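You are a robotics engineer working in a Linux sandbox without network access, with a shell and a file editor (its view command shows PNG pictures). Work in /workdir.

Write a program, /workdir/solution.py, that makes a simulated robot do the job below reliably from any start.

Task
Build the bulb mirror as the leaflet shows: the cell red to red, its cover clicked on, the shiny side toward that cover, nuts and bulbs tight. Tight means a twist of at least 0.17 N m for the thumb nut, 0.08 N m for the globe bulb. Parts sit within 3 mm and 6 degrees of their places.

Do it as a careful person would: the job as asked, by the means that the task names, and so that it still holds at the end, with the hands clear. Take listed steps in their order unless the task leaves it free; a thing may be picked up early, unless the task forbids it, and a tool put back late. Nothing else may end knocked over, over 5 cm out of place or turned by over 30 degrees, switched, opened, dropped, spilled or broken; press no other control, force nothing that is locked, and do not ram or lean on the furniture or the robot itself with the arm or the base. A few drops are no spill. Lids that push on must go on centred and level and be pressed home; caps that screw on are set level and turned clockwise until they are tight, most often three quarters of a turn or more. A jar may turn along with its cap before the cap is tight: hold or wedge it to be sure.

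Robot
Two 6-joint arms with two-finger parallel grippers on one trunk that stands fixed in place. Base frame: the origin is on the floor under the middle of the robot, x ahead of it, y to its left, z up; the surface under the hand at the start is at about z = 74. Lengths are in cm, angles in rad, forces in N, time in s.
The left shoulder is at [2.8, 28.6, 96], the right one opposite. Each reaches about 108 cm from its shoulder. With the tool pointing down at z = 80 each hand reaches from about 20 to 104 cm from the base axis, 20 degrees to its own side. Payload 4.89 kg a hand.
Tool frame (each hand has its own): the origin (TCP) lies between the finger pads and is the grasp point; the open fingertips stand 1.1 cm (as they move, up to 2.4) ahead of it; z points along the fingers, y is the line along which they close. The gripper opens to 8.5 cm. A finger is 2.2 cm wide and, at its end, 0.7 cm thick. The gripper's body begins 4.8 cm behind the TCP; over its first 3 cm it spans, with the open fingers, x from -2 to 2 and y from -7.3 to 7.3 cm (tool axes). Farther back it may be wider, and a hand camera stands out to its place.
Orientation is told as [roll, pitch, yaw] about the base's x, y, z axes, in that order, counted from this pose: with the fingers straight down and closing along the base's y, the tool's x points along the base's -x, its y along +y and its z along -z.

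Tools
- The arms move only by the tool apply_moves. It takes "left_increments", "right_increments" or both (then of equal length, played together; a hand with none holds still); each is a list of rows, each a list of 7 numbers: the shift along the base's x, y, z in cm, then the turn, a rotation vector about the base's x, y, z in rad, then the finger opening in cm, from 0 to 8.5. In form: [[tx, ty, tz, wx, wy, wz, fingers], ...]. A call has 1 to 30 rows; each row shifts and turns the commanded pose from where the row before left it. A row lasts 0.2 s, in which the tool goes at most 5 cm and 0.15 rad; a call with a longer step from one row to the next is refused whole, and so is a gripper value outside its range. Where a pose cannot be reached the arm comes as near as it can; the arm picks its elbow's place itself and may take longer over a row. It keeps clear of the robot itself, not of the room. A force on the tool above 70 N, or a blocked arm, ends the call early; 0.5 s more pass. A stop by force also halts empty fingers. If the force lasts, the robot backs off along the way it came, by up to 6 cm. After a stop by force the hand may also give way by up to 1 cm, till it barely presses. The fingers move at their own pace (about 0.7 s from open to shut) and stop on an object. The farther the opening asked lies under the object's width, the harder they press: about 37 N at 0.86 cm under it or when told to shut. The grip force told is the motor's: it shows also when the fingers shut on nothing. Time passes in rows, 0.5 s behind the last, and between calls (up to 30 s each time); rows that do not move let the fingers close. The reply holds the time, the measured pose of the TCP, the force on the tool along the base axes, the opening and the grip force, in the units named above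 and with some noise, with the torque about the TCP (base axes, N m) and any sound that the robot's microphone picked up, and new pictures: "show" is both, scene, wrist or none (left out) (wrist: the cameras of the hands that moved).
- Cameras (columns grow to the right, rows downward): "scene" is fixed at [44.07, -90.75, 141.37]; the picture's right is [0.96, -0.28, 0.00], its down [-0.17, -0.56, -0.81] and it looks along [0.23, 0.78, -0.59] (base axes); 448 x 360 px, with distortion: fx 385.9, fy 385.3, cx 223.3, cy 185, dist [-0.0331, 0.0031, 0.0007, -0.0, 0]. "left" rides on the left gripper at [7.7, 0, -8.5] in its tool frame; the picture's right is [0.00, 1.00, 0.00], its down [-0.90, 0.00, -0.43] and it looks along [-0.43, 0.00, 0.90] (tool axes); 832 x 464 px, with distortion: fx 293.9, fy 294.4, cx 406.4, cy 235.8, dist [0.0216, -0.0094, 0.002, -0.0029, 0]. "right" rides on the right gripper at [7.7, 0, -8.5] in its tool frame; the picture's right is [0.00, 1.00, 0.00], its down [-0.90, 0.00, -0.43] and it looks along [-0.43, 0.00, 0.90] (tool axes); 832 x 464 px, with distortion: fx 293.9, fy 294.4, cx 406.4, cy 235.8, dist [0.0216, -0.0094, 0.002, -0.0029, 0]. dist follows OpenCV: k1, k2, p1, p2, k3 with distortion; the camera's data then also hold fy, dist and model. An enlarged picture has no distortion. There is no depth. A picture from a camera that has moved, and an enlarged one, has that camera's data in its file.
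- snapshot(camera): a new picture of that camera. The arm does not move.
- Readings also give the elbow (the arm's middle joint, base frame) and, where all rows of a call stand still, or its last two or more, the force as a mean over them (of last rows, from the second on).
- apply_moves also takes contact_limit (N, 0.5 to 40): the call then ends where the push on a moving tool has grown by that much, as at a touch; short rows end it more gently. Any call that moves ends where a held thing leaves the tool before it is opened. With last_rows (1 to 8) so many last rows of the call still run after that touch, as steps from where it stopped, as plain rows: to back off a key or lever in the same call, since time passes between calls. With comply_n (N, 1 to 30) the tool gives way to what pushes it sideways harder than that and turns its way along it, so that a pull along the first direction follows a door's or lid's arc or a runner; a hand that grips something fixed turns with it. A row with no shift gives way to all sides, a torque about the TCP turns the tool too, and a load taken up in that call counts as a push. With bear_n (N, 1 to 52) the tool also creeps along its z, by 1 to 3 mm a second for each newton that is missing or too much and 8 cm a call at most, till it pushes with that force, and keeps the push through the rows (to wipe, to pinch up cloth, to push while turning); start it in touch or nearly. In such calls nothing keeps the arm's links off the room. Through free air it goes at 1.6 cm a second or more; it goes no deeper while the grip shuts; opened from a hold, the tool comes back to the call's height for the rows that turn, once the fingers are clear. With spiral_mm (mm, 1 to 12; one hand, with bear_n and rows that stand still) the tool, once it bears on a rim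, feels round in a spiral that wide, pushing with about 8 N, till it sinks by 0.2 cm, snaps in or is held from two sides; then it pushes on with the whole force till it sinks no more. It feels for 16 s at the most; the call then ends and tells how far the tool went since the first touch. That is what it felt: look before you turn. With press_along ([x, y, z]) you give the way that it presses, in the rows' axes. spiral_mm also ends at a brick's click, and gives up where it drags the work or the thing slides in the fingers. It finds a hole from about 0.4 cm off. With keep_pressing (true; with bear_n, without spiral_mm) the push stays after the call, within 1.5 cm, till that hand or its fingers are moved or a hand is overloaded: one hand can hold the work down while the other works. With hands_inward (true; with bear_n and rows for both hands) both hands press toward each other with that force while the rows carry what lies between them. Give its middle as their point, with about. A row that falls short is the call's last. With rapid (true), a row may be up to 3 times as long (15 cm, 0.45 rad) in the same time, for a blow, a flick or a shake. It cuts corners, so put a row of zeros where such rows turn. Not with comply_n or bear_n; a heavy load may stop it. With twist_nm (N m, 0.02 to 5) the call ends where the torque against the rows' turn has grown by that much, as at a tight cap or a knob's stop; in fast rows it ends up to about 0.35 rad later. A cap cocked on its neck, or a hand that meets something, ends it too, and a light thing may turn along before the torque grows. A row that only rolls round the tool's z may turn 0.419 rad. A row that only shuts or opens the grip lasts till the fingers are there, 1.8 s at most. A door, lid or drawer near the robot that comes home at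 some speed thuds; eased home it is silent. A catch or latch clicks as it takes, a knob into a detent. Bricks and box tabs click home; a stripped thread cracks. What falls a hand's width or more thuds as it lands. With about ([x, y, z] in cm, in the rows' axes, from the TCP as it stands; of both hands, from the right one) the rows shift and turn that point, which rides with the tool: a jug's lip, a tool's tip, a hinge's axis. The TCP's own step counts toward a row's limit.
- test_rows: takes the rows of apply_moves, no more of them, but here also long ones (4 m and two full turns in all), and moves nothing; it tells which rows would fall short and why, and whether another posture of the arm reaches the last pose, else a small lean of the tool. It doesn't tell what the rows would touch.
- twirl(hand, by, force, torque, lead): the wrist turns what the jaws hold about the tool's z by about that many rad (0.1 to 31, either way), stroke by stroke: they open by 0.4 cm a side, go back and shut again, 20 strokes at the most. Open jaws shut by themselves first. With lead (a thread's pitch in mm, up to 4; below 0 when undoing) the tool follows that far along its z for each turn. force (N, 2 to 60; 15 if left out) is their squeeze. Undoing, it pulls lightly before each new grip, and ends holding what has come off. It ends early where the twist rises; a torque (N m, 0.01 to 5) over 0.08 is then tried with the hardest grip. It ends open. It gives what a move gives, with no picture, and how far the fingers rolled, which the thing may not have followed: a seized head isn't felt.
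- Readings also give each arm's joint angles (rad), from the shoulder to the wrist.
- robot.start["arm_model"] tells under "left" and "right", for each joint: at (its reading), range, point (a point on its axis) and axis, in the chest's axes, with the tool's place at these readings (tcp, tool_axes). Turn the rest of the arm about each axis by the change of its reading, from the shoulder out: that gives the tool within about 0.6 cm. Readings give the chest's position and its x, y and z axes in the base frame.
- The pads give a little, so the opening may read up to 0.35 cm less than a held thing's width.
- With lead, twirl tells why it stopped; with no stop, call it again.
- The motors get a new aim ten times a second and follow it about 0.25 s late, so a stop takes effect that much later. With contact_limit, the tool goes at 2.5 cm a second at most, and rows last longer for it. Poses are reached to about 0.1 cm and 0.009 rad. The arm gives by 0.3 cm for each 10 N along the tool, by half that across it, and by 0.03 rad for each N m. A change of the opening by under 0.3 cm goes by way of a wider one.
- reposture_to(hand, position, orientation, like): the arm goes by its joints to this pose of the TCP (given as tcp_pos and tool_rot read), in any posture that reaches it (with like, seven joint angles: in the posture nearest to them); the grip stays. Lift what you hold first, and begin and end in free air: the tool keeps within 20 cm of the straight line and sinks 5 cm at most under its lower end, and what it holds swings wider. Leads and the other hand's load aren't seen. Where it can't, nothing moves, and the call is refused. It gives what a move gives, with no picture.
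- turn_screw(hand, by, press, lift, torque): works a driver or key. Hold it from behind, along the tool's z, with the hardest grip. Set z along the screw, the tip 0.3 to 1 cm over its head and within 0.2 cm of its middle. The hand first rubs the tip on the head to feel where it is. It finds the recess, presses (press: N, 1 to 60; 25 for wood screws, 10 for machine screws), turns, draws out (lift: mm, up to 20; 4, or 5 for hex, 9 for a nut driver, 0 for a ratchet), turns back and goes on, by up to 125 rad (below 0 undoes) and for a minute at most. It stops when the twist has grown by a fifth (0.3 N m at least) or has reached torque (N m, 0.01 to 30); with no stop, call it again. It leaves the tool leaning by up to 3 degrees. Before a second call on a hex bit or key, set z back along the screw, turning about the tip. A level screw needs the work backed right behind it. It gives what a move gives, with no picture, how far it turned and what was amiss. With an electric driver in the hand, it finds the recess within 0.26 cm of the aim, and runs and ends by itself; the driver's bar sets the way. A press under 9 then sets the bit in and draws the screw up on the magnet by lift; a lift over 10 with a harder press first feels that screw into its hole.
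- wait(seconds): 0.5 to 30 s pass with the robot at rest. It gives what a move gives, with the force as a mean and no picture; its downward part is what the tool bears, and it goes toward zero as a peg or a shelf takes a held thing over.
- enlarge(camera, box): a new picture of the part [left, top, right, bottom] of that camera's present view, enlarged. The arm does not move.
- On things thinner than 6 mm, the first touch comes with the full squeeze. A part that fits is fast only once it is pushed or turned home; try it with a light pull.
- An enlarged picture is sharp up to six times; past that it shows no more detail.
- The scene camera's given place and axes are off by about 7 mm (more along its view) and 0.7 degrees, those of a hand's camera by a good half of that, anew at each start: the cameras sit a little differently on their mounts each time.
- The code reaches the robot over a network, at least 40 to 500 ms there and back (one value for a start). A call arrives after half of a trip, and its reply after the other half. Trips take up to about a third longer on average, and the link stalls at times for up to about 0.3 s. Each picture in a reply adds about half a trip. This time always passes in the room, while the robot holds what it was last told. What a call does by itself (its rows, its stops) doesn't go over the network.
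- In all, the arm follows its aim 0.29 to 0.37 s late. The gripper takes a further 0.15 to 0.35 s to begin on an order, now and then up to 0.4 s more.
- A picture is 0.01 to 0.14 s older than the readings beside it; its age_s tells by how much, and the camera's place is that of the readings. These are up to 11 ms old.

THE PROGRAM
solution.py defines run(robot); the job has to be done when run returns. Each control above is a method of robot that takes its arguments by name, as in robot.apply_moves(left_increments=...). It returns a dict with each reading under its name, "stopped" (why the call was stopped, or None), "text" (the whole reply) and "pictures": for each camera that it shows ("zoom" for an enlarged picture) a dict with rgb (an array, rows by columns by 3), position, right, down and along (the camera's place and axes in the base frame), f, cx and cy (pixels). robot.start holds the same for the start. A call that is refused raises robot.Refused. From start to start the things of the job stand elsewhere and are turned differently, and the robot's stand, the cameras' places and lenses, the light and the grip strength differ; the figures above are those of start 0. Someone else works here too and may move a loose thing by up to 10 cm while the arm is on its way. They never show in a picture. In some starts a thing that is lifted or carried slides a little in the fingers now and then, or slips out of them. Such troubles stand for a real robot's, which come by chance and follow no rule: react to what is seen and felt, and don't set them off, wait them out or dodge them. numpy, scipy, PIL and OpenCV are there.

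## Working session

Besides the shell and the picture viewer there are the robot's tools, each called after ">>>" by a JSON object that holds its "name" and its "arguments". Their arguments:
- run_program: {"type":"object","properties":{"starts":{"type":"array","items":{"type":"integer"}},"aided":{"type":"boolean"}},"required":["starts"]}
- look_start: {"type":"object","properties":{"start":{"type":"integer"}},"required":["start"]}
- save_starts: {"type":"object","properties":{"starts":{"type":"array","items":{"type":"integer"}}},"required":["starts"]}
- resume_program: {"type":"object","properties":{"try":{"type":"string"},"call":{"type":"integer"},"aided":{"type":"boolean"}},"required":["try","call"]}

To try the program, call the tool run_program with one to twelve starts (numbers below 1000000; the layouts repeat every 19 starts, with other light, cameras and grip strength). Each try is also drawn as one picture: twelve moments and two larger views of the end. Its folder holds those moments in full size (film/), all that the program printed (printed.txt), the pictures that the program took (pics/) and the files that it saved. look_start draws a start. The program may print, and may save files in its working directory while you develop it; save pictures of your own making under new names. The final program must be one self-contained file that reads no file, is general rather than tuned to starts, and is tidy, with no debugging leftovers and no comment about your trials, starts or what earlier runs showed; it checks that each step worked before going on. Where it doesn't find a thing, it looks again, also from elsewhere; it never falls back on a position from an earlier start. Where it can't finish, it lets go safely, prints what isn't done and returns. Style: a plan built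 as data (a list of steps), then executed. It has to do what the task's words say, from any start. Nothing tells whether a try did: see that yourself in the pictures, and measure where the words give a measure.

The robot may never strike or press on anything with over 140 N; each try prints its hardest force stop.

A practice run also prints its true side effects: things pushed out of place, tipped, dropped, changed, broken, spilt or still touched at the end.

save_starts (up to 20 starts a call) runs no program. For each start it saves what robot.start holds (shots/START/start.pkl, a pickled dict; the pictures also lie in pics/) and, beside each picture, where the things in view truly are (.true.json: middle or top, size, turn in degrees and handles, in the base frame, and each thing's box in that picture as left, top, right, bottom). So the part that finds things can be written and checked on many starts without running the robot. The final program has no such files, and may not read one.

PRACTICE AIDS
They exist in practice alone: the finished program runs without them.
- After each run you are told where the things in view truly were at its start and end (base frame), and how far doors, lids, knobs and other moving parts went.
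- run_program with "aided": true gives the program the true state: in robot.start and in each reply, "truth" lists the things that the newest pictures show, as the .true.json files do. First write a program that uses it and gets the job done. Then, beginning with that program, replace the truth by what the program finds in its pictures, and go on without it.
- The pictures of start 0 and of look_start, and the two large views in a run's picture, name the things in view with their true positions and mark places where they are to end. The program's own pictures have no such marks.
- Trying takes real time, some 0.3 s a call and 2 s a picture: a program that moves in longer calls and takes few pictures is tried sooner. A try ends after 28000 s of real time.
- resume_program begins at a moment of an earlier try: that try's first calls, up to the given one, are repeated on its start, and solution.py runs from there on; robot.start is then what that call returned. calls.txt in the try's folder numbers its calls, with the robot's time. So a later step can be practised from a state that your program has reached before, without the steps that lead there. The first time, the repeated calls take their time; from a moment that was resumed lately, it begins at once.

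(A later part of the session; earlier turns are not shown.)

```bash
cd /workdir && cat dev/meas.py dev/m_foot.py dev/m_parts.py; cat dev/xp.py
```

```text
import numpy as np, cv2, pickle, sys
from scipy.spatial.transform import Rotation
from scipy.optimize import least_squares
exec(open('/workdir/src/a_geometry.py').read())
class View:
    def __init__(s,pic,hand):
        s.hand=hand; s.rgb=pic['rgb']; s.img=s.rgb.astype(np.float32)
        A=np.array([pic['right'],pic['down'],pic['along']],float).T; U,_,Vt=np.linalg.svd(A)
        s.told=frame(pic['position'],U@Vt); s.f=np.array([pic['f'],pic.get('fy',pic['f'])],float); s.c=np.array([pic['cx'],pic['cy']],float)-.5; s.dist=pic.get('dist')
    def project(s,P,pose):
        q=carry(inverse(pose),P); x=q[...,:2]/np.maximum(q[...,2:],.1)
        if s.dist is not None:
            k1,k2,p1,p2,k3=s.dist; r=np.minimum((x**2).sum(-1),4); a,b=x[...,0],x[...,1]; g=1+r*(k1+r*(k2+r*k3))
            x=np.stack([a*g+2*p1*a*b+p2*(r+2*a*a),b*g+p1*(r+2*b*b)+2*p2*a*b],-1)
        return x*s.f+s.c
COUNT={}
class Shape:
    def __init__(s): s.rows=[]; s.solids=[]; s.balls=[]; s.names=[]
    def add(s,X,T,A,B,r,name):
        n=len(X); s.names.append(name); s.rows.append(np.hstack([X]+[np.broadcast_to(v,(n,3)) for v in(T,A,B)]+[np.full((n,1),r),np.full((n,1),len(s.names)-1)]))
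    def line(s,p,q,A,B=None,r=0,name=''):
        p,q=np.array(p,float),np.array(q,float); L=np.linalg.norm(q-p); n=int(max(3,min(24,L/.2+.137))); n=COUNT.setdefault(len(s.rows),n)
        t=(np.arange(n)+.5)/n; m=min(.25,.12/L); t=m+(1-2*m)*t
        s.add(p+t[:,None]*(q-p),unit(q-p),np.array(A,float),np.array(A if B is None else B,float),r,name)
    def box(s,lo,hi,r=0,name='',skip=(),solid=True):
        lo,hi=np.array(lo,float),np.array(hi,float); E=np.eye(3)
        if solid: s.solids.append(('b',lo,hi,r))
        for k in range(3):
            i,j=(k+1)%3,(k+2)%3
            for a in(-1,1):
                for b in(-1,1):
                    nm='-+'[a>0]+'xyz'[i]+'-+'[b>0]+'xyz'[j]
                    if any(t in nm for t in skip): continue
                    p=(lo+hi)/2+((hi-lo)/2-r)*(a*E[i]+b*E[j]); d=((hi-lo)/2-r)*E[k]
                    s.line(p-d,p+d,a*E[i],b*E[j],r,name+nm)
    def ring(s,c,R,A,side=0,r=0,name='',n=32):
        t=(np.arange(n)+.5)*2*np.pi/n; u=np.stack([np.cos(t),np.sin(t),0*t],1); A=np.array(A,float)
        s.add(c+(R-r*side)*u-r*A,np.cross(EZ,u),A,side*u if side else A,r,name)
    def rod(s,x,y,z0,z1,R,name='',solid=True,ends=(),r=0):
        if solid: s.solids.append(('c',np.array([x-R,y-R,z0]),np.array([x+R,y+R,z1]),r))
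        s.line([x,y,z0],[x,y,z1],0*EZ,r=R,name=name+'a'); s.line([x,y,z1],[x,y,z0],0*EZ,r=R,name=name+'b')
        for e in ends: s.ring(np.array([x,y,z1 if e>0 else z0]),R,e*EZ,1,r,name+('top' if e>0 else 'bot'))
    def ball(s,c,R,name=''):
        s.balls.append((np.array(c,float),R)); s.solids.append(('s',np.array(c)-R,np.array(c)+R,0))
    def samples(s,eye):
        M=np.vstack(s.rows); X,T,A,B,r,idx=M[:,:3],M[:,3:6],M[:,6:9],M[:,9:12],M[:,12],M[:,13]
        v=unit(X-eye); n=unit(np.cross(T,v)); fa,fb=(A*v).sum(1),(B*v).sum(1); rod=~A.any(1)
        n*=np.where(((A+B)*n).sum(1)<0,-1,1)[:,None]
        sil=(fa*fb<0); ok=rod|(sil&(np.minimum(fa,fb)<-.06))|((r==0)&(fa<-.1)&(fb<-.1))
        P=X+n*r[:,None]
        for c,R in s.balls:
            w=unit(c-eye); d=np.linalg.norm(c-eye); a=unit(np.cross(w,[.3,.2,.93])); t=np.arange(48)*2*np.pi/48
            u=np.cos(t)[:,None]*a+np.sin(t)[:,None]*np.cross(w,a)
            P=np.vstack([P,c-w*R*R/d+u*R*np.sqrt(1-(R/d)**2)]); T=np.vstack([T,np.cross(w,u)]); n=np.vstack([n,u]); ok=np.r_[ok,np.ones(48,bool)]; idx=np.r_[idx,np.full(48,-1)]
        return P,T,n,ok,idx.astype(int)
def hidden(solids,P,eye,grow):
    d=eye-P; out=np.zeros(len(P),bool); d=np.where(abs(d)<1e-9,1e-9,d)
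    for kind,lo,hi,r in solids:
        g=grow-.42*r if grow<0 else grow
        lo,hi=lo-g,hi+g; a,b=(lo-P)/d,(hi-P)/d; t0,t1=np.minimum(a,b).max(1),np.maximum(a,b).min(1)
        if kind!='b':
            k=2 if kind=='c' else 3; o=(P-(lo+hi)/2)[:,:k]; e=d[:,:k]; ee=(e*e).sum(1); m=-(o*e).sum(1)/ee
            q=m*m-((o*o).sum(1)-((hi-lo)[0]/2)**2)/ee; h=np.sqrt(np.maximum(q,0)); t0,t1=np.maximum(t0,m-h),np.where(q>0,np.minimum(t1,m+h),-1)
        out|=(t1>np.maximum(t0,0))&(t0<1)
    return out
MOUNT=frame([7.7,0,-8.5],np.array([[0,1,0],[-.9023,0,-.4311],[-.4311,0,.9023]]).T)
FING=[('b',np.array([-1.3,s*4.6-.7,-3]),np.array([1.3,s*4.6+.7,1.3]),0) for s in(-1,1)]+[('b',np.array([-2,s*5.2-2.2,-8]),np.array([2,s*5.2+2.2,-1.5]),0) for s in(-1,1)]
def measure(view,cam,pose,shape,L):
    eye=carry(inverse(pose),cam[:3,3]); P,T,n,ok,idx=shape.samples(eye)
    ok&=~hidden(shape.solids,P,eye,-.03)
    tool=view.told@inverse(MOUNT); ok&=~hidden(FING,carry(inverse(tool)@pose,P),MOUNT[:3,3],.1)
    u=view.project(carry(pose,P),cam); t=unit(view.project(carry(pose,P+.01*T),cam)-u); m=t[:,::-1]*[1,-1]
    m*=np.sign(((view.project(carry(pose,P+.01*n),cam)-u)*m).sum(1))[:,None]
    H,W=view.img.shape[:2]; ok&=(u>L+4).all(1)&(u<[W-L-5,H-L-5]).all(1)
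    I=np.flatnonzero(ok); s=np.arange(-L-3,L+3.01,.5)
    if not len(I): return I,u[I],m[I],u[I],idx[I]
    prof=0
    for o in(-2,-1,0,1,2):
        g=(u[I,None]+s[None,:,None]*m[I,None]+o*t[I,None]).astype(np.float32); prof=prof+cv2.remap(view.img,g[...,0],g[...,1],cv2.INTER_CUBIC)/5
    from scipy.ndimage import gaussian_filter1d as G
    mag=np.linalg.norm(G(prof,1.6,axis=1,order=1),axis=2)*2
    pk=(mag[:,1:-1]>mag[:,:-2])&(mag[:,1:-1]>=mag[:,2:])&(abs(s[1:-1])<=L)
    sc=np.where(pk,mag[:,1:-1]*np.exp(-.5*(s[1:-1]/(.6*L))**2),0); k=sc.argmax(1)+1; J=np.arange(len(I))
    a,b,c=mag[J,k-1],mag[J,k],mag[J,k+1]; off=s[k]+.25*(a-c)/np.minimum(a-2*b+c,-1e-6); good=(sc.max(1)>0)&(b>3)
    return I[good],(u[I]+off[:,None]*m[I])[good],m[I][good],u[I][good],idx[I][good]
def solve(views,build,geo,pose,cal,free,dof=(0,1,2,3,4,5),calhands=(),Ls=(16,10,6,4,3,3),extra=None,verbose=True):
    geo=dict(geo); cal=dict(cal); dof=list(dof); COUNT.clear()
    for L in Ls:
        sh=build(geo); ms=[measure(v,v.told@cal[v.hand],pose,sh,max(2,int(L*(1 if v.dist is None else .5)))) for v in views]
        def un(x):
            d=np.zeros(6); d[dof]=x[:len(dof)]; k=len(dof); c=dict(cal)
            for h in calhands: c[h]=cal[h]@twist(x[k:k+6]); k+=6
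            g=dict(geo)
            for f in free: g[f]=geo[f]+x[k]; k+=1
            return frame(pose[:3,3]+d[:3],rot(d[3:])@pose[:3,:3]),c,g
        def res(x,split=False):
            p,c,g=un(x); s=build(g) if free else sh; out=[]
            for v,(I,u,m,_,_) in zip(views,ms):
                cam=v.told@c[v.hand]; P=s.samples(carry(inverse(p),cam[:3,3]))[0][I]
                out.append(((v.project(carry(p,P),cam)-u)*m).sum(1))
            return out if split else np.concatenate(out+[x*.5])
        x=np.zeros(len(dof)+6*len(calhands)+len(free))
        for it in range(3):
            r=res(x); J=np.stack([(res(x+1e-5*e)-r)/1e-5 for e in np.eye(len(x))],1) if it==0 else J
            for _ in range(1):
                dx=np.zeros(len(x))
                for __ in range(6):
                    w=1/(1+((r+J@dx)/(.12*L+.1))**2); dx=-np.linalg.solve(J.T@(J*w[:,None]),J.T@(w*r))
            x=x+dx
        rs=res(x,True); pose,cal,geo=un(x)
    if verbose:
        print('pose',pose[:3,3].round(3),np.degrees(Rotation.from_matrix(pose[:3,:3]).as_euler('xyz')).round(2)); print({f:round(float(geo[f]),3) for f in free})
        print('med|r|',[(len(r),round(float(np.median(abs(r))),2)) for r in rs if len(r)])
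        for h in calhands: print(h,cal[h][:3,3].round(3),np.degrees(rotvec(cal[h])).round(3))
    return pose,cal,geo
def draw(views,build,geo,pose,cal,out,cols=2,L=4):
    ims=[]; sh=build(geo)
    for v in views:
        I,u,m,u0,idx=measure(v,v.told@cal[v.hand],pose,sh,L); im=v.rgb[:461,:,::-1].copy()
        for a,b in zip(u,u0): cv2.circle(im,tuple(np.round(b*8).astype(int)),8,(0,255,0) if np.linalg.norm(a-b)<1 else (0,0,255),-1,cv2.LINE_AA,3)
        ims.append(im)
    while len(ims)%cols: ims.append(ims[0]*0)
    cv2.imwrite(out,np.vstack([np.hstack(ims[i:i+cols]) for i in range(0,len(ims),cols)]))
def yawpose(p,yaw): return frame(p,rot(EZ*np.radians(yaw)))
from meas import *
D=pickle.load(open('/workdir/runs/005_start2/data.pkl','rb'))
def foot(g):
    s=Shape(); h=g['h']
    s.box([-g['L'],-g['W'],0],[g['L'],g['W'],h],g['r'],'slab',skip=['-z'])
    for k in(-1,1):
        s.rod(k*g['rx'],g['ry'],h+1,g['top']-2,g['rr'],'rod')
        s.box([k*g['px']-g['pt'],g['cy']-g['pw'],h],[k*g['px']+g['pt'],g['cy']+g['pw'],g['ph']],g['pr'],'plate',skip=['-z'])
        x=k*g['mx']; a,b=g['ma'],g['mb']; y=g['my']; z=g['mz']
        for j in(-1,1):
            if k<0: s.line([x-a,y+j*b,z],[x+a,y+j*b,z],EZ)
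            else:
                for i in(-1,1):
                    s.line([x+i*b,y+j*b,z],[x+i*a,y+j*b,z],EZ); s.line([x+j*b,y+i*b,z],[x+j*b,y+i*a,z],EZ)
    return s
g=dict(h=2.0,L=11.8,W=4.5,r=.2,rx=10,ry=2,top=16.3,rr=.3,px=3.55,pt=.15,cy=-2.5,pw=1.4,ph=3.8,pr=.08,mx=4.95,ma=.5,mb=.1,my=-2.5,mz=2.0)
if __name__=='__main__':
    V=[View(d['zoom'],d['hand']) for d in D if d['name']=='foot']
    cal={'left':np.eye(4),'right':np.eye(4)}; pose=yawpose([60.5,7,74],-90)
    pose,cal,g=solve(V,foot,g,pose,cal,[],(0,1,5),('left','right'),Ls=(24,20,14,10))
    pose,cal,g=solve(V,foot,g,pose,cal,['h','ry','cy','px','ph','mx','my','mz'],(0,1,5),('left','right'),Ls=(12,8,6))
    pose,cal,g=solve(V,foot,g,pose,cal,[k for k in g if k!='top'],(0,1,5),('left','right'),Ls=(5,4,3,3))
    draw(V[:6],foot,g,pose,cal,'/workdir/tmp/d.png')
    pickle.dump((pose,cal,g),open('/workdir/tmp/cal5.pkl','wb'))
from meas import *
D=pickle.load(open('/workdir/runs/005_start2/data.pkl','rb'))
fp,cal,fg=pickle.load(open('/workdir/tmp/cal5b.pkl','rb'))
def VV(n): return [View(d['zoom'],d['hand']) for d in D if d['name']==n]
def cover(g):
    s=Shape(); s.box([-g['L'],-g['W'],0],[g['L'],g['W'],g['H']],g['r']); return s
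def cell(g):
    s=Shape(); s.rod(0,0,-g['L'],g['L'],g['R'],ends=(-1,1),r=g['r']); 
    t=(np.arange(32)+.5)*2*np.pi/32; u=np.stack([np.cos(t),np.sin(t),0*t],1); s.add(u*g['R']+EZ*g['b'],np.cross(EZ,u),u,u,0,'band'); return s
def nut(g):
    s=Shape(); s.rod(0,0,g['z0'],g['H'],g['R'],ends=(-1,1)); s.ring(EZ*g['H'],g['hr'],EZ); return s
def bulb(g):
    s=Shape(); s.ball(EZ*g['c'],g['R']); s.rod(0,0,.15,g['z1'],g['r']); return s
def post(g):
    s=Shape(); a,b,w,H=g['a'],g['b'],g['w'],g['H']; s.solids.append(('b',np.array([-a,-w,0]),np.array([b,w,H]),0))
    s.line([-a,-w,H],[-a,w,H],EZ,-EX); s.line([g['gx'],-.4,H],[g['gx'],.4,H],EZ); s.line([-a,-w,0],[-a,w,0],-EZ,-EX)
    for k in(-1,1):
        for z,n in((H,EZ),(0,-EZ)):
            s.line([-a,k*w,z],[b,k*w,z],n,k*EY); s.line([b,k*w,z],[b,k*.55,z],n,EX)
        s.line([-a,k*w,0],[-a,k*w,H],-EX,k*EY); s.line([b,k*w,0],[b,k*w,H],EX,k*EY)
        s.line([g['gx'],k*g['gt'],H],[b,k*g['gt'],H],EZ); s.line([b,k*g['gw'],1],[b,k*g['gw'],H-1],EX)
    s.ring(EZ*H,g['cr'],EZ); s.ring(EZ*(H-g['cd']),g['hr'],EZ); s.solids[0][2][2]-=.5
    return s
def panel(g):
    s=Shape(); s.box([-g['L'],-g['T'],0],[g['L'],g['T'],g['H']],g['r']); return s
def bar(g):
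    s=Shape(); H=g['H']; s.box([-g['L'],-g['W'],0],[g['L'],g['W'],H])
    for k in(-1,1): s.ring([k*g['hx'],0,H],g['hr'],EZ,n=16)
    for k in(-1,0,1):
        s.rod(k*g['sx'],0,H,g['top'],g['R'],ends=(1,),r=g['r']); s.ring([k*g['sx'],0,g['top']],g['ir'],EZ,n=16)
    return s
M=dict(
cover=(cover,dict(L=4,W=1.65,H=2.5,r=.1),yawpose([46.7,-3.6,74],-29),(0,1,5)),
cell=(cell,dict(L=3.2,R=.9,r=.05,b=2.1),frame([53,-17.8,75.4],rot(EZ*np.radians(-96))@rot(EY*np.pi/2)),(0,1,2,3,5)),
nut=(nut,dict(z0=.3,H=1.3,R=1.2,hr=.32),yawpose([61.8,-7.5,74],0),(0,1)),
bulb=(bulb,dict(c=3.1,R=1.4,z1=1.1,r=.65),yawpose([67.7,-20.7,74.5],0),(0,1)),
post=(post,dict(a=1,b=1.4,w=1,H=11,gx=.7,gt=.5,gw=.32,cr=.52,hr=.36,cd=.2),yawpose([62.2,30.7,74.5],176),(0,1,5)),
panel=(panel,dict(L=9.15,T=.25,H=10.9,r=.03),yawpose([69.8,37.3,74.5],-94),(0,1,3,5)),
bar=(bar,dict(L=11.4,W=1.5,H=1.8,hx=10,hr=.35,sx=5.2,top=3.2,R=1.1,r=.05,ir=.85),frame([50.7,35.5,76.7],rot(EZ*np.radians(-90))@rot(EX*np.radians(10)))@frame([0,0,-1.6]),range(6)))
if __name__=='__main__':
  out={}
  for n in sys.argv[1:]:
    b,g,p,dof=M[n]; V=VV(n); print('=====',n)
    p,_,g=solve(V,b,g,p,cal,[],dof,Ls=(20,14,10),verbose=False)
    p,_,g=solve(V,b,g,p,cal,list(g),dof,Ls=(14,10,7,5,4,3,3))
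    draw(V[:4],b,g,p,cal,f'/workdir/tmp/d_{n}.png',cols=4)
import numpy as np, os, sys, pickle, time, cv2
from scipy.spatial.transform import Rotation as Rot
R0=np.diag([-1.,1,-1])
def pose(r,h): return np.array(r[h+'_tcp_pos']), Rot.from_euler('xyz',r[h+'_tool_rot']).as_matrix()@R0
def D(yaw=0,pitch=0,roll=0): return Rot.from_euler('xyz',[roll,pitch,yaw],degrees=True).as_matrix()@R0
def proj(pic,P):
    d=np.array(P,float)-pic['position']; z=d@pic['along']
    return np.stack([pic['cx']+pic['f']*(d@pic['right'])/z, pic['cy']+pic['f']*(d@pic['down'])/z],-1)
class B:
    def __init__(s,robot):
        s.r=robot; s.cmd={h:pose(robot.start,h) for h in('left','right')}; s.g={h:min(8.5,robot.start[h+'_grip_width']) for h in('left','right')}; s.last=robot.start
    def rows(s,h,p,R,step=4.5):
        p0,Ra=s.cmd[h]; d=np.array(p)-p0; w=Rot.from_matrix(R@Ra.T).as_rotvec()
        n=int(max(1,np.ceil(np.linalg.norm(d)/step),np.ceil(np.linalg.norm(w)/.14)))
        return [[*(d/n),*(w/n),s.g[h]]]*n
    def go(s,h,p,R=None,g=None,show='none',step=4.5,quiet=False,**k):
        if R is None: R=s.cmd[h][1]
        if g is not None: s.g[h]=g
        rows=s.rows(h,p,R,step)
        for i in range(0,len(rows),30):
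            r=s.r.apply_moves(**{h+'_increments':rows[i:i+30]},show=show,**k)
            if r['stopped']: break
        s.cmd[h]=(np.array(p,float),R) if not r['stopped'] else pose(r,h); s.last=r
        if not quiet: s.pr(h,r,np.round(p,2))
        return r
    def pr(s,h,r,tag=''):
        ex={k:v for k,v in r.items() if not k.startswith(('left','right','chest','truth','text','pictures','time_s','stopped'))}
        print(h,tag,'->',r[h+'_tcp_pos'],r[h+'_tool_rot'],'F',r[h+'_force'],'M',r[h+'_moment'],'w',r[h+'_grip_width'],r[h+'_finger_force'],'t',r['time_s'],r['stopped'] or '',ex or '')
    def grip(s,h,g,**k): return s.go(h,s.cmd[h][0],g=g,**k)
    def zoom(s,h,P,rad,name=None):
        pic=s.r.snapshot(camera=h)['pictures'][h] if s.pic is None else s.pic
        u=proj(pic,P); r=pic['f']*rad/((np.array(P)-pic['position'])@pic['along'])
        box=[max(0,u[0]-r*1.79),max(0,u[1]-r),min(831,u[0]+r*1.79),min(463,u[1]+r)]
        z=s.r.enlarge(camera=h,box=[int(b) for b in box])['pictures']['zoom']
        if name: pickle.dump(z,open(name+'.pkl','wb')); cv2.imwrite(name+'.png',z['rgb'][...,::-1])
        return z
    def view(s,h,P,R,dist,side=0):
        "put the camera so that P is at dist along its axis"
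        along=R@np.array([-.431,0,.902]); dn=R@np.array([-.902,0,-.431])
        cam=np.array(P)-dist*(along*np.cos(side)+dn*np.sin(side))
        r=s.go(h,cam-R@np.array([7.7,0,-8.5]),R,show='wrist'); s.pic=r['pictures'][h]; return r
    def to(s,h,p,R=None,fix=1,**k):
        R=s.cmd[h][1] if R is None else R
        r=s.go(h,p,R,quiet=True,**k)
        for _ in range(fix):
            s.cmd[h]=pose(r,h); r=s.go(h,p,R,quiet=True)
        s.pr(h,r,np.round(p,2)); return r
    def via(s,h,p,R,z=103,**k):
        q=s.cmd[h][0]; s.go(h,[q[0],q[1],z],quiet=True); s.go(h,[p[0],p[1],z],R,quiet=True); return s.to(h,p,R,**k)
    def down(s,h,d,lim,step=.4,**k):
        r=s.go(h,s.cmd[h][0]-[0,0,d],step=step,contact_limit=lim,**k); return r
    def bear(s,h,n,rows=6,**k):
        r=s.r.apply_moves(**{h+'_increments':[[0]*6+[s.g[h]]]*rows},bear_n=n,**k); s.cmd[h]=pose(r,h); s.pr(h,r,f'bear {n} {k}'); return r
    def snap(s,h,name):
        p=s.r.snapshot(camera=h)['pictures'][h]; s.pic=p; cv2.imwrite(name+'.png',p['rgb'][...,::-1]); pickle.dump(p,open(name+'.pkl','wb'))
    def side(s,P,rad,name):
        pic=s.r.snapshot(camera='scene')['pictures']['scene'] if not hasattr(s,'sc') else s.sc; s.sc=pic
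        u=proj(pic,P); r=pic['f']*rad/((np.array(P)-pic['position'])@pic['along'])
        z=s.r.enlarge(camera='scene',box=[int(u[0]-r*1.24),int(u[1]-r),int(u[0]+r*1.24),int(u[1]+r)])['pictures']['zoom']; cv2.imwrite(name+'.png',z['rgb'][...,::-1])
def log():
    sys.stdout=open('log.txt','w',buffering=1)
```

```bash
cd /workdir && cat solution.py && ls runs runs/009_start0 runs/009_start0/pics | head -60 && cat dev/tab.py && python dev/tab.py 0 && cat shots/0/pics/000_scene.true.json | head -c 3000
```

```text
import sys; sys.path.insert(0,'/workdir/dev')
from xp import *
def run(robot):
    log(); b=B(robot); data=[]; t0=time.time()
    for L,R,pitch in [((46,44),(46,-10),5),((72,44),(72,-10),5),((72,10),(72,-44),5),((46,10),(46,-44),5)]:
        rows={}
        for h,p in(('left',L),('right',R)):
            rows[h]=b.rows(h,[*p,112],D(0,pitch)); b.cmd[h]=(np.array([*p,112.]),D(0,pitch))
        n=max(len(v) for v in rows.values())+2
        r=robot.apply_moves(**{h+'_increments':v+[[0]*6+[8.5]]*(n-len(v)) for h,v in rows.items()},show='wrist'); b.pr('left',r); b.pr('right',r)
        data+=[(h,r['pictures'][h]) for h in('left','right')]
    pickle.dump(data,open('survey.pkl','wb')); print(t0,time.time())
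runs:
002_start1
003_start2
004_start2
005_start2
006_start2
007_start2
008_start2
009_start0
009_start1
009_start12
009_start13
009_start14
009_start15
009_start18
009_start3
009_start6
009_start7
009_start8
009_start9

runs/009_start0:
calls.txt
film
film.png
log.txt
pics
printed.txt
solution.py
survey.pkl

runs/009_start0/pics:
000_left.json
000_left.png
000_right.json
000_right.png
000_scene.json
000_scene.png
001_left.json
001_left.png
001_right.json
001_right.png
002_left.json
002_left.png
002_right.json
002_right.png
004_left.json
004_left.png
004_right.json
004_right.png
005_left.json
005_left.png
005_right.json
005_right.png
import json,pickle,sys,numpy as np
for s in map(int,sys.argv[1:]):
    T={}
    for c in ['scene','left','right']:
        for t in json.load(open(f'shots/{s}/pics/000_{c}.true.json'))['things']:
            T[(t['name'],tuple(t['centre']))]=t
    st=pickle.load(open(f'shots/{s}/start.pkl','rb'))
    print('== start',s,'L',st['left_tcp_pos'],'R',st['right_tcp_pos'],'scene',st['scene']['position'] if 'scene' in st else st['pictures']['scene']['position'], st['chest position'])
    for k in sorted(T):
        t=T[k]; print('  ',t['name'].ljust(15),t['centre'],t['yaw'],t['tilt'],t['foot_top_z'], t['size'] if s==0 or 'leaf' in t['name'] else '',{a:b for a,b in t.items() if a not in('name','centre','yaw','tilt','foot_top_z','size','box')} or '')
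== start 0 L [58.57, 15.65, 104.39] R [54.65, -29.09, 101.91] scene [ 44.07 -90.75 141.37] [-0.01, 0.01, 96.0]
   battery cell    [61.9, -30.0, 75.4] -90.0 11 [74.3, 76.5] [6.5, 1.8, 1.8] 
   battery cover   [67.3, -42.9, 75.7] 64.0 0 [74.5, 77.0] [8.0, 3.3, 2.5] 
   bulb tray       [68.5, -36.0, 75.0] -90.0 0 [74.0, 76.0] [24.0, 24.0, 2.0] 
   frame tray      [68.1, 22.7, 75.7] -94.0 0 [74.0, 77.5] [24.0, 24.0, 3.5] 
   globe bulb      [62.1, -3.0, 76.2] -156.0 0 [74.0, 78.5] [2.8, 2.8, 4.5] 
   globe bulb      [63.2, -15.2, 76.2] -21.0 0 [74.0, 78.5] [2.8, 2.8, 4.5] 
   globe bulb      [78.5, -54.1, 76.2] 57.0 0 [74.0, 78.5] [2.8, 2.8, 4.5] 
   grooved post    [69.4, 15.6, 80.0] 176.0 0 [74.5, 85.5] [2.4, 2.0, 11.0] 
   grooved post    [70.4, 29.6, 80.0] 176.0 0 [74.5, 85.5] [2.4, 2.0, 11.0] 
   light bar       [73.8, 38.4, 76.0] 7.0 18 [74.0, 78.0] [22.8, 3.0, 3.2] 
   mirror foot     [78.2, -7.2, 82.2] -81.0 0 [74.0, 90.3] [23.6, 9.0, 16.3] 
   mirror panel    [77.3, 22.0, 79.9] -94.0 0 [74.5, 85.4] [18.3, 0.5, 10.9] 
   thumb nut       [53.7, -39.6, 74.6] -7.0 0 [74.0, 75.3] [2.4, 2.4, 1.3] 
   thumb nut       [83.5, -23.7, 74.6] -27.0 0 [74.0, 75.3] [2.4, 2.4, 1.3] 
{"time_s": 0.0, "things": [{"name": "mirror foot", "centre": [78.2, -7.2, 82.2], "size": [23.6, 9.0, 16.3], "yaw": -81.0, "tilt": 0, "foot_top_z": [74.0, 90.3], "box": [222, 126, 287, 218]}, {"name": "grooved post", "centre": [70.4, 29.6, 80.0], "size": [2.4, 2.0, 11.0], "yaw": 176.0, "tilt": 0, "foot_top_z": [74.5, 85.5], "box": [192, 115, 200, 137]}, {"name": "grooved post", "centre": [69.4, 15.6, 80.0], "size": [2.4, 2.0, 11.0], "yaw": 176.0, "tilt": 0, "foot_top_z": [74.5, 85.5], "box": [198, 124, 207, 158]}, {"name": "mirror panel", "centre": [77.3, 22.0, 79.9], "size": [18.3, 0.5, 10.9], "yaw": -94.0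, "tilt": 0, "foot_top_z": [74.5, 85.4], "box": [214, 104, 228, 156]}, {"name": "light bar", "centre": [73.8, 38.4, 76.0], "size": [22.8, 3.0, 3.2], "yaw": 7.0, "tilt": 18, "foot_top_z": [74.0, 78.0], "box": [190, 114, 229, 125]}, {"name": "battery cell", "centre": [61.9, -30.0, 75.4], "size": [6.5, 1.8, 1.8], "yaw": -90.0, "tilt": 11, "foot_top_z": [74.3, 76.5], "box": [213, 242, 228, 266]}, {"name": "battery cover", "centre": [67.3, -42.9, 75.7], "size": [8.0, 3.3, 2.5], "yaw": 64.0, "tilt": 0, "foot_top_z": [74.5, 77.0], "box": [253, 271, 273, 310]}, {"name": "thumb nut", "centre": [83.5, -23.7, 74.6], "size": [2.4, 2.4, 1.3], "yaw": -27.0, "tilt": 0, "foot_top_z": [74.0, 75.3], "box": [288, 217, 298, 227]}, {"name": "thumb nut", "centre": [53.7, -39.6, 74.6], "size": [2.4, 2.4, 1.3], "yaw": -7.0, "tilt": 0, "foot_top_z": [74.0, 75.3], "box": [190, 289, 202, 302]}, {"name": "globe bulb", "centre": [62.1, -3.0, 76.2], "size": [2.8, 2.8, 4.5], "yaw": -156.0, "tilt": 0, "foot_top_z": [74.0, 78.5], "box": [189, 179, 199, 193]}, {"name": "globe bulb", "centre": [63.2, -15.2, 76.2], "size": [2.8, 2.8, 4.5], "yaw": -21.0, "tilt": 0, "foot_top_z": [74.0, 78.5], "box": [204, 204, 215, 219]}, {"name": "globe bulb", "centre": [78.5, -54.1, 76.2], "size": [2.8, 2.8, 4.5], "yaw": 57.0, "tilt": 0, "foot_top_z": [74.0, 78.5], "box": [331, 309, 346, 328]}, {"name": "bulb tray", "centre": [68.5, -36.0, 75.0], "size": [24.0, 24.0, 2.0], "yaw": -90.0, "tilt": 0, "foot_top_z": [74.0, 76.0], "box": [193, 225, 328, 326]}, {"name": "frame tray", "centre": [68.1, 22.7, 75.7], "size": [24.0, 24.0, 3.5], "yaw": -94.0, "tilt": 0, "foot_top_z": [74.0, 77.5], "box": [157, 127, 236, 170]}]}
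```

```bash
cd /workdir && python -c "
import pickle,cv2,numpy as np
for s in (0,8):
    S=pickle.load(open(f'runs/009_start{s}/survey.pkl','rb'))
    print([(h,np.round(p['position'],1)) for h,p in S])
    ims=[p['rgb'][...,::-1] for h,p in S]
    cv2.imwrite(f'tmp/sv{s}.png',np.vstack([np.hstack(ims[i:i+2]) for i in range(0,8,2)]))
"
```

```text
[('left', array([ 38.8,  43.9, 121.1])), ('right', array([ 39.2,  -9.7, 121.1])), ('left', array([ 64.8,  44.2, 121.2])), ('right', array([ 65. , -10. , 121.1])), ('left', array([ 65.2,   9.9, 121. ])), ('right', array([ 65.4, -44. , 121. ])), ('left', array([ 39.1,  10. , 121.2])), ('right', array([ 39.3, -43.8, 121. ]))]
[('left', array([ 39.1,  44. , 121. ])), ('right', array([ 39.2,  -9.8, 121.3])), ('left', array([ 65.3,  44.2, 121.1])), ('right', array([ 65.4, -10.2, 121.4])), ('left', array([ 64.9,  10. , 121.1])), ('right', array([ 64.8, -43.6, 121.1])), ('left', array([ 39. ,  10. , 121.1])), ('right', array([ 39.3, -43.9, 121.1]))]
```

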